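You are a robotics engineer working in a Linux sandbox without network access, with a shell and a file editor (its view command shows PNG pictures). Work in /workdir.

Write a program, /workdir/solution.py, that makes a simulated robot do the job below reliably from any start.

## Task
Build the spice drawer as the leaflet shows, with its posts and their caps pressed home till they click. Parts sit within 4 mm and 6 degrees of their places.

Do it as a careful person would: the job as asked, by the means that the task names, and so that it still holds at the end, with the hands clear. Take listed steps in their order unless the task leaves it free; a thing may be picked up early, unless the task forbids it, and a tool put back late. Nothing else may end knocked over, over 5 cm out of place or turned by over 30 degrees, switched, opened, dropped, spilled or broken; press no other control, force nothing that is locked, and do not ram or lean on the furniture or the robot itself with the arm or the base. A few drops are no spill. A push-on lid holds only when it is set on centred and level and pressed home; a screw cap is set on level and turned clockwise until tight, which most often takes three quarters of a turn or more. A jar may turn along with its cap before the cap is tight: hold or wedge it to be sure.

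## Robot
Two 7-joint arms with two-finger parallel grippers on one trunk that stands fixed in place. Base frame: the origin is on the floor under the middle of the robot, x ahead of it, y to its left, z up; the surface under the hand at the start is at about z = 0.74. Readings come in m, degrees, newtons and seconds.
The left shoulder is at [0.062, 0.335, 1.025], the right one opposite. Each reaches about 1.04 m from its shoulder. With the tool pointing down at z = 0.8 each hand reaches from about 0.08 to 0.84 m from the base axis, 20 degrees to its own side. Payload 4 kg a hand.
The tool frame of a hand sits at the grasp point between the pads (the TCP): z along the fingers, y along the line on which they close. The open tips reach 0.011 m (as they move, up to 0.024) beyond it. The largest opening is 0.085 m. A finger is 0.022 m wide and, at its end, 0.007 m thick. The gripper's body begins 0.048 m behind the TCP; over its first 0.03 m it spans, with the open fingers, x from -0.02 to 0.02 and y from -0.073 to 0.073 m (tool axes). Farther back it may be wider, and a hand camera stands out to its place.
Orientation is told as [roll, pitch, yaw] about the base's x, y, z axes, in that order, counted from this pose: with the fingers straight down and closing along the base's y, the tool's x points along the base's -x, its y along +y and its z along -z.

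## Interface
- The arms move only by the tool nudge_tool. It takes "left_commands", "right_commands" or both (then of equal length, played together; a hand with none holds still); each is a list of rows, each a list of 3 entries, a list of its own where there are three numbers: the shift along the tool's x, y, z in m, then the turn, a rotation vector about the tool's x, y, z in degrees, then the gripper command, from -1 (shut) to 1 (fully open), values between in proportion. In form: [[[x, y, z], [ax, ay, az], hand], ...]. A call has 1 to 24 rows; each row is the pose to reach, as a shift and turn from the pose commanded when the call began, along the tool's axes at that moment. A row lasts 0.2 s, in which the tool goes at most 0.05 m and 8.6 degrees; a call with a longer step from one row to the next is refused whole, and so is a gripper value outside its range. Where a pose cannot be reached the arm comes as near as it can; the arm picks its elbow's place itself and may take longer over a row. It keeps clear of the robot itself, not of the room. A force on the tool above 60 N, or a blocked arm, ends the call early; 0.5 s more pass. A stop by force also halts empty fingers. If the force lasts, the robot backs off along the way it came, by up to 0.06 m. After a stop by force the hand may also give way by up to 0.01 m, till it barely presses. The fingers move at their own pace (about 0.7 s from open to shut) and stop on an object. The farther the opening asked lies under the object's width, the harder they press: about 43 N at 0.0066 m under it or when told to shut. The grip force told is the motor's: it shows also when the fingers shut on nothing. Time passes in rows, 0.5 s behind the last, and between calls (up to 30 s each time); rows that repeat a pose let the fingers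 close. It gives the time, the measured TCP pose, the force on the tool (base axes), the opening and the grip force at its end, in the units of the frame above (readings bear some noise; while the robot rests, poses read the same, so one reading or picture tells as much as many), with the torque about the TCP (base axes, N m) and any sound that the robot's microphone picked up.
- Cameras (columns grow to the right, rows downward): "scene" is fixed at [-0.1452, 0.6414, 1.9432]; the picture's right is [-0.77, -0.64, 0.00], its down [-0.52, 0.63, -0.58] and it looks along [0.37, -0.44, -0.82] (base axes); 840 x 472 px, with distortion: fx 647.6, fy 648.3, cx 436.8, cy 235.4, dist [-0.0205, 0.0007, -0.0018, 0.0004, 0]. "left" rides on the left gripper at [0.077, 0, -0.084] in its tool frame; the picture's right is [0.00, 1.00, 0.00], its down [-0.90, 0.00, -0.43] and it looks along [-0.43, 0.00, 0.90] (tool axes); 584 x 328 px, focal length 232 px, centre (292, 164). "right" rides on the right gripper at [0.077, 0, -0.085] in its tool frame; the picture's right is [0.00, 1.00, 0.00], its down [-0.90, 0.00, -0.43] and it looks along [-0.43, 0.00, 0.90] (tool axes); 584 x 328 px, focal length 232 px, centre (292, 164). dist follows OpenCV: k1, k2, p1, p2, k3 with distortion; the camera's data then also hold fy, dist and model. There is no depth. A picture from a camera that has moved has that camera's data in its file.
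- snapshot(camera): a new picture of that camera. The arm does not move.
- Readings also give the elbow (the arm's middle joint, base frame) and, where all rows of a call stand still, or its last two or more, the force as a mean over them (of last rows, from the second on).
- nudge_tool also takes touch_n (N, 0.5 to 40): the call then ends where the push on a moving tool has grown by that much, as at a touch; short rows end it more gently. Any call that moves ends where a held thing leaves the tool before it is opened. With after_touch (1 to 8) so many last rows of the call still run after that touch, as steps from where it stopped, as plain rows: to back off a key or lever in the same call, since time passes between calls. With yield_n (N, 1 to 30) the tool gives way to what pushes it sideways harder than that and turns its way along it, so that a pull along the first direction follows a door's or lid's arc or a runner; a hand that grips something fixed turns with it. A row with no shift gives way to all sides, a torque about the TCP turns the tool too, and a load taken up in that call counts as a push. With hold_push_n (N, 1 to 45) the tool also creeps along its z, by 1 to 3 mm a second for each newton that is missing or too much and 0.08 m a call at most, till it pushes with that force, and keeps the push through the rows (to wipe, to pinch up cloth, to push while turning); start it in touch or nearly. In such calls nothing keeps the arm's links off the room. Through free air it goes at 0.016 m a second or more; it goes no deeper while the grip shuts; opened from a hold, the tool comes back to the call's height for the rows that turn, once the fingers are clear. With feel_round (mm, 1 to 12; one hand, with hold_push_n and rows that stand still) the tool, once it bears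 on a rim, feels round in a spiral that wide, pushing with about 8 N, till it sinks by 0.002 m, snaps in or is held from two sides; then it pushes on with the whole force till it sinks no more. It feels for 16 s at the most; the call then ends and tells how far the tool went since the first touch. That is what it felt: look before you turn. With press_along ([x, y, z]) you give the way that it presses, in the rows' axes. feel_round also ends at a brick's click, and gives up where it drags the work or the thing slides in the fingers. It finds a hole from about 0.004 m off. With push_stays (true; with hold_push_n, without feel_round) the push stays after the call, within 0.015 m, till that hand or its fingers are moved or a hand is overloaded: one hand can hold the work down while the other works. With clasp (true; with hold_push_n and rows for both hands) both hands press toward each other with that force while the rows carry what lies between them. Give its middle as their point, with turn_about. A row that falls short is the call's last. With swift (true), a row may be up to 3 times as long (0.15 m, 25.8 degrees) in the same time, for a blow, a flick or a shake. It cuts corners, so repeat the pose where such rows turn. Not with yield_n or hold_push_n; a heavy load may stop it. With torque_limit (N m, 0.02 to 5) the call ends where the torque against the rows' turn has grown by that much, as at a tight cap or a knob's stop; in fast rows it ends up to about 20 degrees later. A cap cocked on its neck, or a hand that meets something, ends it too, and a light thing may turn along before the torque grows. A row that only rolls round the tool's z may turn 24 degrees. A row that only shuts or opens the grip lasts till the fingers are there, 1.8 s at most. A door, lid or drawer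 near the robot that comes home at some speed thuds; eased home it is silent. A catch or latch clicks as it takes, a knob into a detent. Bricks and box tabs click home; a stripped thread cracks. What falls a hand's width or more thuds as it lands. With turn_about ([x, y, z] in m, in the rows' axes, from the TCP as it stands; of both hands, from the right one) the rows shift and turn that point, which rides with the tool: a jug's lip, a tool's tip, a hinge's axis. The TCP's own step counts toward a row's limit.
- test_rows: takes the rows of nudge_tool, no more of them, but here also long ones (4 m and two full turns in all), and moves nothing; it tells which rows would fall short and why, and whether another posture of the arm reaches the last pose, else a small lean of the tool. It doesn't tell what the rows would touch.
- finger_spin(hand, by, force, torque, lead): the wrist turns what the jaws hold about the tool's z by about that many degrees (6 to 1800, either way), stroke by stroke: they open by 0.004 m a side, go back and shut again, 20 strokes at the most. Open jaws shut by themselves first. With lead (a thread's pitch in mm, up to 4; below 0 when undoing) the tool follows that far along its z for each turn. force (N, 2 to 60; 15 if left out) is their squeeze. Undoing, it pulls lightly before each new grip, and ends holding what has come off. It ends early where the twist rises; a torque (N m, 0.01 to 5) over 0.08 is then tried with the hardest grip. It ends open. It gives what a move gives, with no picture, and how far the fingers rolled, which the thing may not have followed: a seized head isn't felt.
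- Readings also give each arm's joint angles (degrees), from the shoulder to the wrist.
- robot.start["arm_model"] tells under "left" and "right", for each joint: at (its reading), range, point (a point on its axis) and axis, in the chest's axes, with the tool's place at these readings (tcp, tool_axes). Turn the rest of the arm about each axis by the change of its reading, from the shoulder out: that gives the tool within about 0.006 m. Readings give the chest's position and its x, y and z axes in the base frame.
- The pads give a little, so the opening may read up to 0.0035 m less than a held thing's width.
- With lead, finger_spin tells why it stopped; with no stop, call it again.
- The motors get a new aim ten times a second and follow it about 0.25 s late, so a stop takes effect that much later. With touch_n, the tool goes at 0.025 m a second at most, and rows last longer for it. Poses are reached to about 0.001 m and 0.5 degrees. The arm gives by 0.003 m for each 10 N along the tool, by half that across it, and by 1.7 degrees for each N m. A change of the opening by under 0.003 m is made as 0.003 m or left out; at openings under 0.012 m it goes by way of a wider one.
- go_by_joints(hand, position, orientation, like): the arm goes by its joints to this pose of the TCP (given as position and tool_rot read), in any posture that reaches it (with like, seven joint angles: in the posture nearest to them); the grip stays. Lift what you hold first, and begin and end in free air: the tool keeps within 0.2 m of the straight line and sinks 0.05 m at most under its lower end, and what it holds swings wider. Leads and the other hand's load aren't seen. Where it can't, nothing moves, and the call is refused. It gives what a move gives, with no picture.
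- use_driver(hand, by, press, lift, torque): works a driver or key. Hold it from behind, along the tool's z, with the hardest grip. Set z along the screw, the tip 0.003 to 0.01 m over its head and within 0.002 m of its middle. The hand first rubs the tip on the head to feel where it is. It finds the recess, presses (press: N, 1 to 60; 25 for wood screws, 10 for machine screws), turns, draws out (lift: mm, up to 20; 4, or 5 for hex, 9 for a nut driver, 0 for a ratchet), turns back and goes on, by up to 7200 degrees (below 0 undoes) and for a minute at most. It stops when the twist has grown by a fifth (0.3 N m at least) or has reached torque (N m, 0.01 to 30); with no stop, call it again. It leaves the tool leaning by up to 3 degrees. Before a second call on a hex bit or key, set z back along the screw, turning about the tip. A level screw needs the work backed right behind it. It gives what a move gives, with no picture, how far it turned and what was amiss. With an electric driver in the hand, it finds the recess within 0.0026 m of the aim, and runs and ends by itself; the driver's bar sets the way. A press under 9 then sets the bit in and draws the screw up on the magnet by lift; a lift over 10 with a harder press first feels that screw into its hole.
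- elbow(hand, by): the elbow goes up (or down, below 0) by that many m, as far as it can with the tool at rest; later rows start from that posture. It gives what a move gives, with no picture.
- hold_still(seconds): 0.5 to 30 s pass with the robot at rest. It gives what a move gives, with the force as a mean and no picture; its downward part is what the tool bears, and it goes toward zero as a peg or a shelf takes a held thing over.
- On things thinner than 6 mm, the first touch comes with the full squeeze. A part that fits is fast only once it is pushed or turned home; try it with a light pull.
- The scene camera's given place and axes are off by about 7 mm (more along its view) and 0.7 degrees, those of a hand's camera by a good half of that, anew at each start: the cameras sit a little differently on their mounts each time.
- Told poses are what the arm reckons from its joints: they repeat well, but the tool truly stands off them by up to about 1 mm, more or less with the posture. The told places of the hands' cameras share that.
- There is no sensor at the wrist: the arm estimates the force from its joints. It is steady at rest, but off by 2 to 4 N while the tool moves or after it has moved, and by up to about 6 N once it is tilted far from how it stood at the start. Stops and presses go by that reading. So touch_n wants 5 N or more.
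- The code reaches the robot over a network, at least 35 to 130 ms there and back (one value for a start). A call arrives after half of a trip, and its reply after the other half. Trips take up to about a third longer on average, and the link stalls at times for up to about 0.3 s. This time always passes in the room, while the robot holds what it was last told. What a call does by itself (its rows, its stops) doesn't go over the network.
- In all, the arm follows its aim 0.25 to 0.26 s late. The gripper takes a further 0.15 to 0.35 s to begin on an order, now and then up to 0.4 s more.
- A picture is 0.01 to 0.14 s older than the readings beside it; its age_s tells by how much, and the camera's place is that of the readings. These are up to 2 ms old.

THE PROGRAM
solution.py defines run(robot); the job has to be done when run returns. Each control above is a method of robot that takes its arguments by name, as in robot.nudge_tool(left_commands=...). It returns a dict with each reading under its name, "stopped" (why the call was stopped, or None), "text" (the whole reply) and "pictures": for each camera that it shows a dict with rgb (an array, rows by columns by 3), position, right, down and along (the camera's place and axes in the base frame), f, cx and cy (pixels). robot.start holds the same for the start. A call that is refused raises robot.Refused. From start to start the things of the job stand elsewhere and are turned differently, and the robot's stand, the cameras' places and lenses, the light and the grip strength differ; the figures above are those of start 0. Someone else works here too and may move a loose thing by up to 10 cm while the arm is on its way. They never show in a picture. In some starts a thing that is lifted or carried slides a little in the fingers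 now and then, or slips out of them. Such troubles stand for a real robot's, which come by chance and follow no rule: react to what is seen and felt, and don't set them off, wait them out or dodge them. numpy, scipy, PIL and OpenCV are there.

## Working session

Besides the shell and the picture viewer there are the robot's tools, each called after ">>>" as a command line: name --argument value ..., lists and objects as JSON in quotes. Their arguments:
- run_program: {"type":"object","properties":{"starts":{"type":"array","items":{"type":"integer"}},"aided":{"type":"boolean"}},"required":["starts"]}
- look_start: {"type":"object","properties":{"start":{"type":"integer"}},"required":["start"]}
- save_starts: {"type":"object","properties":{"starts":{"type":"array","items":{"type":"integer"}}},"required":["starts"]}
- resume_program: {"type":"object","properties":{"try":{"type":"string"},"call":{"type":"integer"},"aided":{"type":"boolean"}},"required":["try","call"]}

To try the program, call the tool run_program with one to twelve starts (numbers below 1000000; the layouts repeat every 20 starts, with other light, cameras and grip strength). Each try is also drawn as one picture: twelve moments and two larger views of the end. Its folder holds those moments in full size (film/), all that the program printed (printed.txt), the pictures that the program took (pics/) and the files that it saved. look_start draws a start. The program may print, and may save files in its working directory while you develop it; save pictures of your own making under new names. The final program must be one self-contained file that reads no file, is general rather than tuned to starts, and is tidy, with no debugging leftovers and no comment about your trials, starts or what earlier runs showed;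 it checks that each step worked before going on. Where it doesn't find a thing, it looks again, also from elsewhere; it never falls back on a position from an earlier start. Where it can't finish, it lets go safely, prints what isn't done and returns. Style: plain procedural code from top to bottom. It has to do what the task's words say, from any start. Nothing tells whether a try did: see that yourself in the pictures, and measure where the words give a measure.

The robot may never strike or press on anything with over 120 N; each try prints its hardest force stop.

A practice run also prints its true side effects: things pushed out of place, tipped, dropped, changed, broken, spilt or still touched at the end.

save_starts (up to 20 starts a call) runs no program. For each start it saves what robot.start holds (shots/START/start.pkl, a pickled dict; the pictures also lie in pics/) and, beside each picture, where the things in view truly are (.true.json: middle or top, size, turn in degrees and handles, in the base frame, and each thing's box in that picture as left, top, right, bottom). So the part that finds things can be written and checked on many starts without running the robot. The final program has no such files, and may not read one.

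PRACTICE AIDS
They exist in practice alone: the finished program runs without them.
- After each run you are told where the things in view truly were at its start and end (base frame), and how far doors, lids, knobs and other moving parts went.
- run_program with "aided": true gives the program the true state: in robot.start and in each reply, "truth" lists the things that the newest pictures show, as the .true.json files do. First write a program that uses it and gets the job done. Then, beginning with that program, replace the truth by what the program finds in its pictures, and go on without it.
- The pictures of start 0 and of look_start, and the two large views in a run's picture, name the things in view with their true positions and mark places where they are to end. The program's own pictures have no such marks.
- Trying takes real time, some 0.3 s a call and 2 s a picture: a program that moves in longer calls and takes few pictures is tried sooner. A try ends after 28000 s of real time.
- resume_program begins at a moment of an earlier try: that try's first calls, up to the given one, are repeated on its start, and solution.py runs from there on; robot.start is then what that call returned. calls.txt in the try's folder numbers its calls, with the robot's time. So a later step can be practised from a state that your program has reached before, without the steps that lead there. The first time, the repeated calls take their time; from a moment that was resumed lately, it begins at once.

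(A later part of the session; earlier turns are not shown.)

```bash
cd /workdir && ls && wc -l src/*.py && cat src/a_models.py src/b_arm.py
```

```text
a.txt
b.txt
build.py
cal0.py
cal_0_left.pkl
cal_0_right.pkl
ck.py
ck_356.pkl
core.py
dbg.py
dr.py
drop.py
ed.py
endm.py
ev.sh
ex1.py
ex2.py
ex3.py
ex4.py
ex5.py
ex6.py
ex7_t.py
ex8_t.py
ex9.py
f0.txt
f1.txt
fa.pkl
fallback_034.py
fallback_041.py
fb.pkl
fc.py
fcases.pkl
final.py
final_solution.py
fnd.py
fq.txt
g0.txt
g1.txt
h0.txt
h1.txt
inj.py
kin0.py
lg.py
lib0.py
lint.py
mk7.py
mk8.py
mkck.py
mkres.py
mont.py
o.png
o1.png
o_189.png
o_80-6.png
off.py
pb.py
pics
pm.py
runs
seq.py
shots
show.py
solution.py
src
src_v1
src_v2
src_v3
src_v4
src_v5
start0
summ.py
t1.py
t10.py
t11.py
t2.py
t20.py
t21.py
t22.py
t23.py
t24.py
t25.py
t26.py
t26a.py
t26b.py
t27.py
t3.py
t30.py
t31.py
t32.py
t33.py
t34.py
t35.py
t36.py
t37.py
t38.py
t3b.py
t4.py
t40.py
t41.py
t42.py
t43.py
t44.py
t45.py
t46.py
t47.py
t5.py
t50.py
t51.py
t52.py
t53.py
t54.py
t6.py
t60.py
t61.py
t62.py
t63.py
t64.py
t7.py
t70.py
t71.py
t72.py
t73.py
t74.py
t8.py
t9.py
tools.py
tr.py
v
vis0.py
w370.pkl
   230 src/a_models.py
   218 src/b_arm.py
   206 src/c_vision.py
   282 src/d_finding.py
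   169 src/d_stray.py
   540 src/e_planning.py
   376 src/f_handling.py
   221 src/g_main.py
  2242 total
"""Build the spice drawer of the leaflet.

Both hand cameras are calibrated on the drawer's bottom, the parts are found by fitting
their edges to the pictures, and each part is looked at again before it is gripped, in the
fingers, and in its place. Poses are 4x4 matrices in the base frame, in metres.
"""
from contextlib import suppress
from functools import cache
from itertools import combinations, product
from types import SimpleNamespace

import cv2
import numpy as np
from scipy.spatial.transform import Rotation

MM = 0.001
HANDS = ("left", "right")
OTHER = {"left": "right", "right": "left"}
SIDE = {"left": 1, "right": -1}

world = SimpleNamespace(last_view={})  # all that is known about the robot and the table; filled by run


# ---------------------------------------------------------------- poses


def pose(position=(0, 0, 0), turn=(0, 0, 0)):
    """A pose from a position and a rotation vector in degrees."""
    result = np.eye(4)
    result[:3, :3] = Rotation.from_rotvec(np.array(turn, float), degrees=True).as_matrix()
    result[:3, 3] = position
    return result


def flat_pose(x, y, z, yaw=0.0):
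    return pose((x, y, z), (0, 0, yaw))


def tool_pose(position, heading, tilt):
    """The camera sits on the side of heading; the fingers lean that way by tilt."""
    result = pose(position, (0, 0, heading)) @ pose(turn=(0, -tilt, 0))
    return result @ np.diag([1.0, -1.0, -1.0, 1.0])


def shifted(start, shift):
    result = start.copy()
    result[:3, 3] += shift
    return result


def raised(start, height):
    return shifted(start, (0, 0, height))


def backed_off(tool):
    return tool @ pose((0, 0, -0.11))


def unit(vectors):
    return vectors / np.linalg.norm(vectors, axis=-1, keepdims=True)


def inverse(of):
    return np.linalg.inv(of)


def middle_of(part):
    return transform(part.place, (part.shape.low + part.shape.high) / 2)


def transform(by, points):
    return points @ by[:3, :3].T + by[:3, 3]


def turn_of(matrix):
    return Rotation.from_matrix(matrix[:3, :3]).as_rotvec(degrees=True)


def yaw_of(matrix):
    return np.degrees(np.arctan2(matrix[1, 0], matrix[0, 0]))


def heading_of(tool):
    return np.degrees(np.arctan2(tool[0, 1], -tool[1, 1]))


def tilt_of(tool):
    return np.degrees(np.arctan2(tool[2, 0], -tool[2, 2]))


def gap_between(first, second):
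    """Distance and angle between two poses."""
    step = inverse(first) @ second
    return np.linalg.norm(step[:3, 3]), np.linalg.norm(turn_of(step))


QUARTER_TURNS = [pose(turn=turn) for turn in Rotation.create_group("O").as_rotvec(degrees=True)]
FACES = [pose(turn=turn) for turn in (  # each brings another face of a part to the top
    (0, 0, 0), (90, 0, 0), (-90, 0, 0), (0, 90, 0), (0, -90, 0), (180, 0, 0))]


# ---------------------------------------------------------------- shapes
# A shape is a set of boxes (low corner, high corner) and points along its edges. A part's
# frame has x along its length and z up, with the origin in the middle of its seat.


def box(x, y, z):
    """A box from three spans in mm; a single number is a half width."""
    spans = [(-span, span) if np.isscalar(span) else sorted(span) for span in (x, y, z)]
    return np.array(spans, float).T * MM


def box_distance(points, boxes):
    """Signed distance of each point to each box."""
    beyond = np.maximum(boxes[:, 0] - points[:, None], points[:, None] - boxes[:, 1])
    return np.linalg.norm(np.maximum(beyond, 0), axis=2) + np.minimum(beyond.max(axis=2), 0)


def box_corners(boxes):
    upper = np.array(list(product((False, True), repeat=3)))
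    return np.where(upper, boxes[:, 1, None], boxes[:, 0, None]).reshape(-1, 3)


def box_edges(boxes, count):
    """Points on all edges of the boxes, and the edges' directions."""
    points, directions = [], []
    for corners, axis, first, second in product(boxes, range(3), (0, 1), (0, 1)):
        shares = count(corners[1, axis] - corners[0, axis])
        line = np.empty((len(shares), 3))
        line[:, axis] = corners[0, axis] + shares * (corners[1, axis] - corners[0, axis])
        line[:, axis - 1] = corners[first, axis - 1]
        line[:, axis - 2] = corners[second, axis - 2]
        points.append(line)
        directions.append(np.tile(np.eye(3)[axis], (len(line), 1)))
    return np.vstack(points), np.vstack(directions)


def shares_for_seeing(length):
    count = int(np.ceil(1.2 * np.sqrt(length / MM))) * (length > 2 * MM)
    return (np.arange(count) + 1) / (count + 1)


def shares_for_touching(length):
    return np.linspace(0, 1, int(length / (5 * MM)) + 2)


def make_shape(boxes, hull=None, holes=()):
    """The boxes give edges and hide things; the hull is what can be hit, its first box the body."""
    solid = np.array(boxes)
    points, directions = box_edges(solid, shares_for_seeing)
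    across = np.roll(directions, 1, axis=1), np.roll(directions, 2, axis=1)
    filled = sum(box_distance(points + 0.2 * MM * (a * across[0] + b * across[1]), solid).min(1) < 0
                 for a, b in product((-1, 1), repeat=2))
    points, directions = points[filled == 1], directions[filled == 1]
    if holes:
        rims, rim_directions = box_edges(holes, shares_for_seeing)
        top = rims[:, 2] > -0.1 * MM
        points = np.vstack([points, rims[top]])
        directions = np.vstack([directions, rim_directions[top]])
    hull = solid if hull is None else np.array(hull)
    return SimpleNamespace(boxes=solid, points=points, directions=directions, hull=hull,
                           outline=box_edges(hull, shares_for_touching)[0], corners=box_corners(hull),
                           low=hull[:, 0].min(0), high=hull[:, 1].max(0))


HOLE_X, HOLE_Y, PITCH = 136, 86, 65
CORNERS = list(product((-1, 1), repeat=2))
RIBS = [box((x + 3 * side, x + 7.5 * side), (3, 8), (0, 58))
        for x in (-PITCH, 0, PITCH) for side in (-1, 1)]
RIB_HULLS = [box((x - 10, x + 10), (3, 8), (0, 62)) for x in (-PITCH, 0, PITCH)]
LONG_WALL = box(130, 3, (0, 66))
HANDLE = box(38, (-23, -3), (32, 42))

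SHAPES = {
    "bottom": make_shape(
        [box(152, 102, (-16, 0))],
        holes=[box((a * HOLE_X - 6.35, a * HOLE_X + 6.35), (b * HOLE_Y - 6.35, b * HOLE_Y + 6.35),
                   (-14, 0)) for a, b in CORNERS]),
    "post": make_shape(
        [box((3.6 * a, 12 * a), (3.6 * b, 12 * b), (0, 90.5)) for a, b in CORNERS]
        + [box((4.9 * a, 10.7 * a), (4.9 * b, 10.7 * b), (90.5, 92)) for a, b in CORNERS]
        + [box(6, 6, (-11, 0)), box(2.8, 2.8, (0, 92))],
        hull=[box(12, 12, (0, 92)), box(6, 6, (-12, 0))]),
    "front": make_shape([LONG_WALL, *RIBS], hull=[LONG_WALL, *RIB_HULLS, HANDLE]),
    "back": make_shape([LONG_WALL, *RIBS], hull=[LONG_WALL, *RIB_HULLS]),
    "side": make_shape([box(80, 3, (0, 66))]),
    "short divider": make_shape(
        [box((3, 82), 2.5, (0, 58)), box((-82, -3), 2.5, (0, 58)), box(3, 2.5, (0, 29))],
        hull=[box(82, 2.5, (0, 58))]),
    "long divider": make_shape(
        [box(131.5, 2.5, (29, 58))]
        + [box((a * start, a * end), 2.5, (0, 29))
           for a in (-1, 1) for start, end in ((3, PITCH - 3), (PITCH + 3, 131.5))],
        hull=[box(131.5, 2.5, (0, 58))]),
    "long rail": make_shape(
        [box(122, 7, (0, 14)), box((122, 130), 3, (0, 14)), box((-130, -122), 3, (0, 14))]),
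    "short rail": make_shape(
        [box(72, 7, (0, 14)), box((72, 80), 3, (0, 14)), box((-80, -72), 3, (0, 14))]),
    "cap": make_shape([box(15.35, 15.35, (0, 14))], holes=[box(12.35, 12.35, (-1, 0))]),
}

FINGER_HALF_WIDTH = 11 * MM
CAMERA_IN_TOOL = np.array([77, 0, -85]) * MM
CAMERA_VIEW = np.array([-0.43, 0, 0.903])


def finger_reach(opening):
    """How far the finger tips reach beyond the TCP."""
    return np.sqrt((57 * MM) ** 2 - (opening / 2 - 5.5 * MM) ** 2) - 32.7 * MM


@cache
def hand_boxes(opening):
    """The hand in its tool frame; the first two boxes are the pads."""
    half, tip = opening / 2 / MM, finger_reach(opening) / MM
    fingers = [(11, half, half + 7, tip, tip - 38),
               (12, half + 2, half + 13, tip - 6, tip - 38),
               (18, half, half + 31, tip - 39, tip - 58),
               (20, 0.3 * half + 2, 0.7 * half + 46, tip - 56, tip - 75),
               (20, 0, 0.3 * half + 63, tip - 72, -100)]
    return np.array(
        [box(width, (side * inner, side * outer), (low, high))
         for width, inner, outer, low, high in fingers for side in (-1, 1)]
        + [box(20, 42, (-100, -48)), box(39, 42, (-200, -98)), box((-61, -30), 18, (-119, -79)),
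           box((58, 108), 22, (-116, -80)), box((30, 100), 46, (-170, -105)),
           box(55, 55, (-330, -200))])


def debug(*what):
    print("%6.1f" % world.reading["time"], *(each if isinstance(each, (str, bool)) else np.round(each, 3) for each in what))


# ---------------------------------------------------------------- the arms

TOOL_AT_ZERO = np.diag([-1.0, 1.0, -1.0])
JOINT_SIGNS = {"left": np.array([-1, 1, 1, 1, 1, 1, 1]), "right": np.array([1, 1, -1, 1, -1, 1, -1])}
JOINT_LOW = np.array([-150, 5, -150, 10, -150, 15, -162])
JOINT_HIGH = np.array([150, 115, 150, 141, 150, 112, 162])
SWIVELS = np.arange(-20, 81, 10)
WIDE_OPEN = 85 * MM
SHUT = 0.0


class Trouble(Exception):
    """A step did not go as planned. It tells why, and may name a point to look at."""


def take_reply(reply):
    world.reading = reply
    world.clicked = world.clicked or any(
        "heard" in line and ("snap" in line or "click" in line) for line in reply["text"].split("\n"))
    return reply


def measured(hand):
    result = np.eye(4)
    turn = Rotation.from_euler("xyz", world.reading[hand + "_tool_rot"], degrees=True)
    result[:3, :3] = turn.as_matrix() @ TOOL_AT_ZERO
    result[:3, 3] = world.reading[hand + "_position"]
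    return result


def opening_of(hand):
    return world.reading[hand + "_gripper_width"]


def force_on(hand):
    return np.array(world.reading[hand + "_force"])


def arm_geometry(start, hand):
    """Shoulder, and the lengths of upper arm, forearm and hand."""
    model = start["arm_model"][hand]
    points = np.array([*model["point"], model["tcp"]])
    shoulder = np.array(start["chest position"]) + [points[0, 0], points[0, 1], points[1, 2]]
    return shoulder, np.linalg.norm(points[[3, 5, 7]] - points[[1, 3, 5]], axis=1)


def postures(hand, tool):
    """Joint angles for a tool pose at several places of the elbow, and how strained each is."""
    shoulder, (upper, fore, palm) = world.arms[hand]
    axis = tool[:3, 3] - palm * tool[:3, 2] - shoulder
    span = np.linalg.norm(axis)
    if not 0.26 < span < upper + fore - 0.006:
        return np.zeros((1, 7)), np.array([np.inf])
    axis /= span
    along = (upper ** 2 - fore ** 2 + span ** 2) / (2 * span)
    up = np.array([0, 0, 1]) - axis * axis[2]
    up /= np.linalg.norm(up)
    swivel = np.radians(SWIVELS)[:, None]
    elbow = along * axis + np.sqrt(upper ** 2 - along ** 2) * (
        np.cos(swivel) * up + np.sin(swivel) * np.cross(up, axis) * SIDE[hand])
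    links = elbow / upper, (span * axis - elbow) / fore
    hinge = np.cross(*links)
    hinge /= np.linalg.norm(hinge, axis=1, keepdims=True)
    frames = [np.stack([np.cross(hinge, link), hinge, link], axis=2) for link in links]
    wrist = frames[1].transpose(0, 2, 1) @ tool[:3, :3] @ np.diag([-1, -1, 1])
    bend = np.degrees(np.arccos((links[0] * links[1]).sum(1)))
    joints = np.column_stack([ball_angles(frames[0]), bend, ball_angles(wrist)])
    excess = np.maximum(JOINT_LOW - joints, joints - JOINT_HIGH)
    strain = ((SWIVELS - 25) / 60) ** 2 + ((np.maximum(excess + 20, 0) / 20) ** 2).sum(1)
    return joints * JOINT_SIGNS[hand], np.where(excess.max(1) > 0, np.inf, strain)


def ball_angles(frames):
    """The z-y-z angles of rotation matrices."""
    return np.degrees(np.column_stack([np.arctan2(frames[:, 1, 2], frames[:, 0, 2]),
                                       np.arccos(np.clip(frames[:, 2, 2], -1, 1)),
                                       np.arctan2(frames[:, 2, 1], -frames[:, 2, 0])]))


def tools_at(hand, joints):
    """The tool's poses for rows of joint angles."""
    shoulder, lengths = world.arms[hand]
    tools, frames = np.tile(pose(shoulder), (len(joints), 1, 1)), Rotation.identity()
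    for axes, angles, length in zip(("ZYZ", "Y", "ZYZ"), np.hsplit(joints * JOINT_SIGNS[hand], [3, 4]), lengths):
        frames = frames * Rotation.from_euler(axes, angles, degrees=True)
        tools[:, :3, 3] += frames.apply([0, 0, length])
    tools[:, :3, :3] = frames.as_matrix() @ np.diag([-1, -1, 1])
    return tools


def best_posture(hand, tool):
    joints, strains = postures(hand, tool)
    return joints[strains.argmin()], strains.min()


def strain_at(hand, tool):
    return best_posture(hand, tool)[1]


def holds(hand):
    return world.held is not None and world.held.hand == hand


def grips(plan):
    return plan.grasp.width - 3.5 * MM < opening_of(plan.hand) < plan.grasp.width + 2 * MM


def check_hold():
    """Follow the part that is held, and notice when it has slipped out."""
    if plan := world.held:
        plan.part.place = measured(plan.hand) @ inverse(plan.grasp.tool)
        if not grips(plan):
            world.held = None
            lose(plan.part)
            raise Trouble(f"the {plan.part.kind} has slipped out", middle_of(plan.part))


def follow(hand, path, touch=None, **options):
    """Run the tool through these poses. Tells whether it went all the way."""
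    grip = float(np.clip(2 * world.asked[hand] / WIDE_OPEN - 1, -1, 1))
    options.update({"touch_n": touch} if touch else {})
    for first in range(0, len(path), 24):
        start, poses = world.aim[hand], path[first:first + 24]
        steps = [inverse(start) @ goal for goal in poses]
        rows = [[step[:3, 3].tolist(), turn_of(step).tolist(), grip] for step in steps]
        reply = take_reply(world.robot.nudge_tool(**{hand + "_commands": rows}, **options))
        stopped = reply["stopped"] or "out of reach" in reply["text"]
        world.aim[hand] = measured(hand) if stopped else poses[-1]
        if "on the row's line" in (reply["stopped"] or ""):
            line = poses[-1][:3, 3] - start[:3, 3]
            share = (measured(hand)[:3, 3] - start[:3, 3]) @ line / max(line @ line, 1e-12)
            on_line = shifted(poses[-1], (share - 1) * line)
            if gap_between(on_line, measured(hand))[0] < 2 * MM:  # else the hand has given way
                world.aim[hand] = on_line
        check_hold()
        if stopped:
            return False
    return True


def line_to(start, goal, step):
    distance, angle = gap_between(start, goal)
    count = max(1, int(np.ceil(max(distance / step, angle / 7.5))))
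    turn = turn_of(inverse(start) @ goal)
    return [shifted(start @ pose(turn=turn * share), (goal[:3, 3] - start[:3, 3]) * share)
            for share in np.arange(1, count + 1) / count]


def move(hand, goal, step=0.035, touch=None):
    return follow(hand, line_to(world.aim[hand], goal, step), touch)


def set_fingers(hand, opening):
    world.asked[hand] = opening
    follow(hand, [world.aim[hand]])


def go_by_joints(hand, goal, joints):
    turn = Rotation.from_matrix(goal[:3, :3] @ TOOL_AT_ZERO).as_euler("xyz", degrees=True)
    try:
        reply = take_reply(world.robot.go_by_joints(
            hand=hand, position=goal[:3, 3].tolist(), orientation=turn.tolist(), like=joints.tolist()))
    except world.robot.Refused:
        return
    world.aim[hand] = measured(hand) if reply["stopped"] else goal
    check_hold()
    if reply["stopped"]:
        raise Trouble(reply["stopped"])


def glide(hand, goal, joints, splits=3):
    """Go by the joints; where the hand or its load would sag or swing out, by way of a better midpoint."""
    way = np.linspace(world.reading[hand + "_joint angles"], joints, 9)
    tools = tools_at(hand, way)
    corners = corners_with(world.held.grasp) if holds(hand) else box_corners(hand_boxes(opening_of(hand)))
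    lows = np.array([transform(tool, corners)[:, 2].min() for tool in tools])
    swing = ((tools[0] + tools[-1]) / 2 - tools[4])[:3, 3] * [1, 1, 0]
    if splits and (lows.min() < min(lows[0], lows[-1], world.ceiling) - 4 * MM or np.linalg.norm(swing) > 0.03):
        for share in (1, 0.5, 0):
            middle = raised(shifted(tools[4], share * swing), max((lows[0] + lows[-1]) / 2 + 0.01 - lows[4], 0))
            choices, strains = postures(hand, middle)
            changes = np.abs(choices - way[4]).max(1) + strains
            if changes.min() < 45:
                glide(hand, middle, choices[changes.argmin()], splits - 1)
                return glide(hand, goal, joints, splits - 1)
    go_by_joints(hand, goal, joints)


def route(hand, start, goal):
    """Even steps from start to goal, turning the way round that suits the arm best."""
    turn = (heading_of(goal) - heading_of(start)) % 360
    routes = []
    for swing in (turn, turn - 360):
        lean = turn_of(inverse(start) @ pose(turn=(0, 0, -swing)) @ goal)
        shift = goal[:3, 3] - start[:3, 3]
        count = int(max(np.linalg.norm(shift) / 0.2, abs(swing) / 40, np.linalg.norm(lean) / 40)) + 1
        steps = [pose(turn=(0, 0, swing * share)) @ start @ pose(turn=lean * share)
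                 for share in np.arange(1, count + 1) / count]
        for index, step in enumerate(steps, 1):
            step[:3, 3] = start[:3, 3] + shift * index / count
        joints, strains = zip(*(best_posture(hand, step) for step in [start, *steps]))
        jump = np.abs(np.diff(joints, axis=0)).max()
        routes.append((min(max(strains[1:]), 20) + abs(swing) / 360 + max(jump - 120, 0) / 20, steps))
    return min(routes, key=lambda entry: entry[0])[1]


def travel(hand, goal):
    """Go through free air, in a good posture all the way, with a load above all else."""
    for step in route(hand, world.aim[hand], goal):
        if holds(hand):
            step = max(step, aloft(step, world.held.grasp), key=lambda tool: tool[2, 3])
        joints, strain = best_posture(hand, step)
        if np.isfinite(strain):
            glide(hand, step, joints)
    if gap_between(world.aim[hand], step)[0] > MM and not move(hand, step):
        raise Trouble("a place is out of reach")
```

```bash
cd /workdir && cat src/c_vision.py
```

```text
# ---------------------------------------------------------------- pictures


def edge_field(rgb):
    """For each pixel, an edge's normal as (cos, sin) of twice its angle, scaled by its clarity."""
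    smooth = cv2.GaussianBlur(np.log(rgb + 25), (0, 0), 0.7)
    across = cv2.Sobel(smooth, cv2.CV_32F, 1, 0) / 8
    down = cv2.Sobel(smooth, cv2.CV_32F, 0, 1) / 8
    xx, xy, yy = (across * across).sum(2), (across * down).sum(2), (down * down).sum(2)
    floor = max(10 * np.median(xx + yy), 0.025 ** 2)
    return np.dstack([xx - yy, 2 * xy]) / (xx + yy + floor)[..., None]


def make_view(hand, picture):
    told = np.eye(4)
    axes = np.column_stack([picture["right"], picture["down"], picture["along"]])
    told[:3, :3], told[:3, 3] = Rotation.from_matrix(axes).as_matrix(), picture["position"]
    rgb = np.asarray(picture["rgb"], np.float32)
    world.last_view[hand] = SimpleNamespace(
        hand=hand, told=told, focal=picture["f"], centre=np.array([picture["cx"], picture["cy"]]) - 0.5,
        rgb=rgb, edges=edge_field(rgb), tool=measured(hand),
        hands=[(measured(each), hand_boxes(opening_of(each))[:11 if each == hand else None])
               for each in HANDS])
    return world.last_view[hand]


def take_view(hand):
    return make_view(hand, world.robot.snapshot(camera=hand)["pictures"][hand])


def camera_of(view):
    return view.told @ world.camera_fix[view.hand]


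def project(view, points):
    """Pixels of points, and their depths."""
    local = transform(inverse(camera_of(view)), points)
    depth = np.maximum(local[:, 2], MM)
    return local[:, :2] / depth[:, None] * view.focal + view.centre, depth


def sample(image, pixels, interpolation=cv2.INTER_LINEAR):
    return cv2.remap(image, pixels.astype(np.float32), None, interpolation)


def in_picture(view, pixels, margin=3):
    height, width = view.rgb.shape[:2]
    return ((pixels > margin) & (pixels < [width - 1 - margin, height - 1 - margin])).all(-1)


def hidden(view, points, blockers):
    """Which points lie behind one of the blockers (pose, boxes) or behind a hand."""
    result = np.zeros(len(points), bool)
    for place, boxes in [*blockers, *view.hands]:
        into = inverse(place)
        start = transform(into, points)
        ray = transform(into, camera_of(view)[:3, 3]) - start + 1e-9
        low = (boxes[:, 0] + 0.1 * MM - start[:, None]) / ray[:, None]
        high = (boxes[:, 1] - 0.1 * MM - start[:, None]) / ray[:, None]
        enter, leave = np.minimum(low, high).max(2), np.maximum(low, high).min(2)
        result |= ((enter < leave) & (leave > 0.004) & (enter < 1)).any(1)
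    return result


def visible_edges(view, bodies, blockers):
    """The edge points of the bodies (shape, pose) that the view shows, with their directions."""
    points = np.vstack([transform(place, shape.points) for shape, place in bodies])
    directions = np.vstack([shape.directions @ place[:3, :3].T for shape, place in bodies])
    rays = points - camera_of(view)[:3, 3]
    rays /= np.linalg.norm(rays, axis=1, keepdims=True)
    pixels, depth = project(view, points)
    keep = in_picture(view, pixels) & (depth > 0.02) & (np.abs((rays * directions).sum(1)) < 0.985)
    points, directions = points[keep], directions[keep]
    keep = ~hidden(view, points, [*blockers, *((place, shape.boxes) for shape, place in bodies)])
    return points[keep], directions[keep]


def edge_geometry(view, points, directions, frame):
    """Pixels and normals of edge points, and how the pixels follow a small move of the frame."""
    pixels, depth = project(view, points)
    axes = camera_of(view)[:3, :3].T
    slope = (pixels - view.centre) / view.focal
    follow_point = (axes[:2] - slope[:, :, None] * axes[2]) * (view.focal / depth)[:, None, None]
    tangents = np.einsum("nij,nj->ni", follow_point, directions)
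    tangents /= np.linalg.norm(tangents, axis=1, keepdims=True)
    by_shift = follow_point @ frame[:3, :3]
    by_turn = np.cross(transform(inverse(frame), points)[:, None], by_shift) * np.pi / 180
    return pixels, tangents[:, ::-1] * [1, -1], np.concatenate([by_shift, by_turn], axis=2)


def edge_support(view, pixels, normals):
    """How clearly the picture has an edge with that normal there, from -1 to 1."""
    field = sample(view.edges, pixels)
    return (field[..., 0] * (normals[:, 0] ** 2 - normals[:, 1] ** 2)
            + field[..., 1] * 2 * normals[:, 0] * normals[:, 1])


def edge_offsets(view, pixels, normals, radius):
    """How far along its normal the nearest clear edge lies from each pixel, and a weight."""
    steps = np.arange(-radius - 1, radius + 1.01, 0.5)
    line = pixels[:, None] + steps[:, None] * normals[:, None]
    tangents = (normals[:, ::-1] * [1, -1])[:, None]
    profile = sum(sample(view.rgb, line + side * tangents, cv2.INTER_CUBIC) for side in (-1, 0, 1))
    slope = np.linalg.norm(profile[:, 2:] - profile[:, :-2], axis=2)
    before, here, after = slope[:, :-2], slope[:, 1:-1], slope[:, 2:]
    support = edge_support(view, line[:, 2:-2].transpose(1, 0, 2), normals).T
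    merit = (here >= before) & (here >= after)
    merit = merit * np.maximum(support, 0) * np.exp(-0.5 * (steps[2:-2] / radius) ** 2) * here ** 0.5
    rows, best = np.arange(len(pixels)), merit.argmax(1)
    before, here, after = before[rows, best], here[rows, best], after[rows, best]
    offsets = steps[2:-2][best] + 0.25 * (before - after) / np.minimum(before - 2 * here + after, -1e-6)
    return np.clip(offsets, -radius, radius), np.maximum(support[rows, best], 0) * (merit[rows, best] > 0)


def moved_by(frame, step):
    """The motion in the base frame that moves frame by step (shift and turn along its axes)."""
    return frame @ pose(step[:3], step[3:]) @ inverse(frame)


def sweep(bodies, frame, views, blockers, spans, count):
    """Distinct steps of the frame, within the spans, that put many edge points on edges."""
    seen = [(view, *visible_edges(view, bodies, blockers)) for view in views]
    seen = [(view, *edge_geometry(view, points, directions, frame))
            for view, points, directions in seen if len(points)]
    if not seen or not any(spans):
        return []
    pace = np.sqrt(np.vstack([(jacobian ** 2).sum(1) for *_, jacobian in seen]).mean(0))
    sizes = np.ceil(np.array(spans) * pace / 1.1)
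    while np.prod(2 * sizes + 1) > 20000:
        sizes = np.ceil(sizes * 0.9 - 0.3 * (sizes > 1))
    axes = [np.linspace(-span, span, int(2 * size + 1)) for span, size in zip(spans, sizes)]
    steps = np.stack(np.meshgrid(*axes), axis=-1).reshape(-1, 6).astype(np.float32)
    total = np.zeros(len(steps))
    for view, pixels, normals, jacobian in seen:
        shifts = (steps @ jacobian.reshape(-1, 6).T.astype(np.float32)).reshape(len(steps), -1, 2)
        total += edge_support(view, shifts + pixels.astype(np.float32), normals).sum(1)
    peaks = []
    for _ in range(count):
        peaks.append(steps[total.argmax()].astype(float))
        total[np.linalg.norm((steps - peaks[-1]) * pace, axis=1) < 2.5] = -np.inf
    return peaks


def refine(bodies, frame, views, blockers, first, spread):
    """Move the bodies by a first step of the frame, then onto the nearest edges, held by spread."""
    motion = moved_by(frame, first)
    bodies, frame = [(shape, motion @ place) for shape, place in bodies], motion @ frame
    seen = [(view, *visible_edges(view, bodies, blockers)) for view in views]
    seen = [entry for entry in seen if len(entry[1])]
    stiffness, step, hits = np.diag(1 / np.array(spread) ** 2), np.zeros(6), []
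    for radius in (2.5, 2, 1.5, 1.5, 1.5):
        matrix, vector, hits, now = stiffness.copy(), -stiffness @ step, [], moved_by(frame, step)
        for view, points, directions in seen:
            pixels, normals, jacobian = edge_geometry(
                view, transform(now, points), directions @ now[:3, :3].T, now @ frame)
            offsets, weights = edge_offsets(view, pixels, normals, radius)
            hits += list((weights > 0.25) & (np.abs(offsets) < 0.9))
            weights = weights / (1 + (offsets / (0.35 * radius)) ** 2)
            rows = np.einsum("ni,nij->nj", normals, jacobian)
            matrix += rows.T @ (rows * weights[:, None])
            vector += rows.T @ (offsets * weights)
        step = step + np.linalg.solve(matrix, vector)
    return SimpleNamespace(motion=moved_by(frame, step) @ motion, share=sum(hits) / max(len(hits), 1),
                           count=len(hits), merit=sum(hits) - 0.35 * len(hits))


def fit(bodies, frame, views, blockers, spans, spread, guesses=2):
    """The motion that makes the edges of the bodies (shape, pose) match the views.

    The frame is searched within the spans, but a match away from where the bodies are
    thought to be has to be clearly better. Also tells the share of edge points on edges.
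    """
    near = refine(bodies, frame, views, blockers, np.zeros(6), spread)
    near.merit += 3 + 0.03 * near.count
    others = [refine(bodies, frame, views, blockers, step, spread)
              for step in sweep(bodies, frame, views, blockers, spans, guesses)]
    return max([near, *others], key=lambda result: result.merit)


def fit_camera(hand, views, bottom):
    """Find how the camera sits on its mount, together with the pose of the bottom it sees."""
    shape = SHAPES["bottom"]
    stiffness = np.diag(1 / np.array([6 * MM] * 3 + [0.7] * 3 + [0.05, 0.05, 1e-6, 1e-3, 1e-3, 10]) ** 2)
    for radius in (10, 8, 6, 4, 3, 2, 1.5, 1.5, 1.5):
        fix = world.camera_fix[hand]
        matrix, hits = stiffness.copy(), []
        vector = -stiffness @ np.concatenate([fix[:3, 3], turn_of(fix), np.zeros(6)])
        for view in views:
            points, directions = visible_edges(view, [(shape, bottom)], [])
            top = transform(inverse(bottom), points)[:, 2] > -0.1 * MM
            if not top.any():
                continue
            pixels, normals, by_bottom = edge_geometry(view, points[top], directions[top], bottom)
            by_camera = -edge_geometry(view, points[top], directions[top], camera_of(view))[2]
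            offsets, weights = edge_offsets(view, pixels, normals, radius)
            hits.append((weights > 0.25) & (np.abs(offsets) < 0.6))
            weights = weights / (1 + (offsets / (0.3 * radius)) ** 2)
            rows = np.einsum("ni,nij->nj", normals, np.concatenate([by_camera, by_bottom], axis=2))
            matrix += rows.T @ (rows * weights[:, None])
            vector += rows.T @ (offsets * weights)
        step = np.linalg.solve(matrix, vector)
        world.camera_fix[hand] = fix @ pose(step[:3], step[3:6])
        bottom = bottom @ pose(step[6:9], step[9:])
    return bottom, np.concatenate(hits).mean() if hits else 0.0
```

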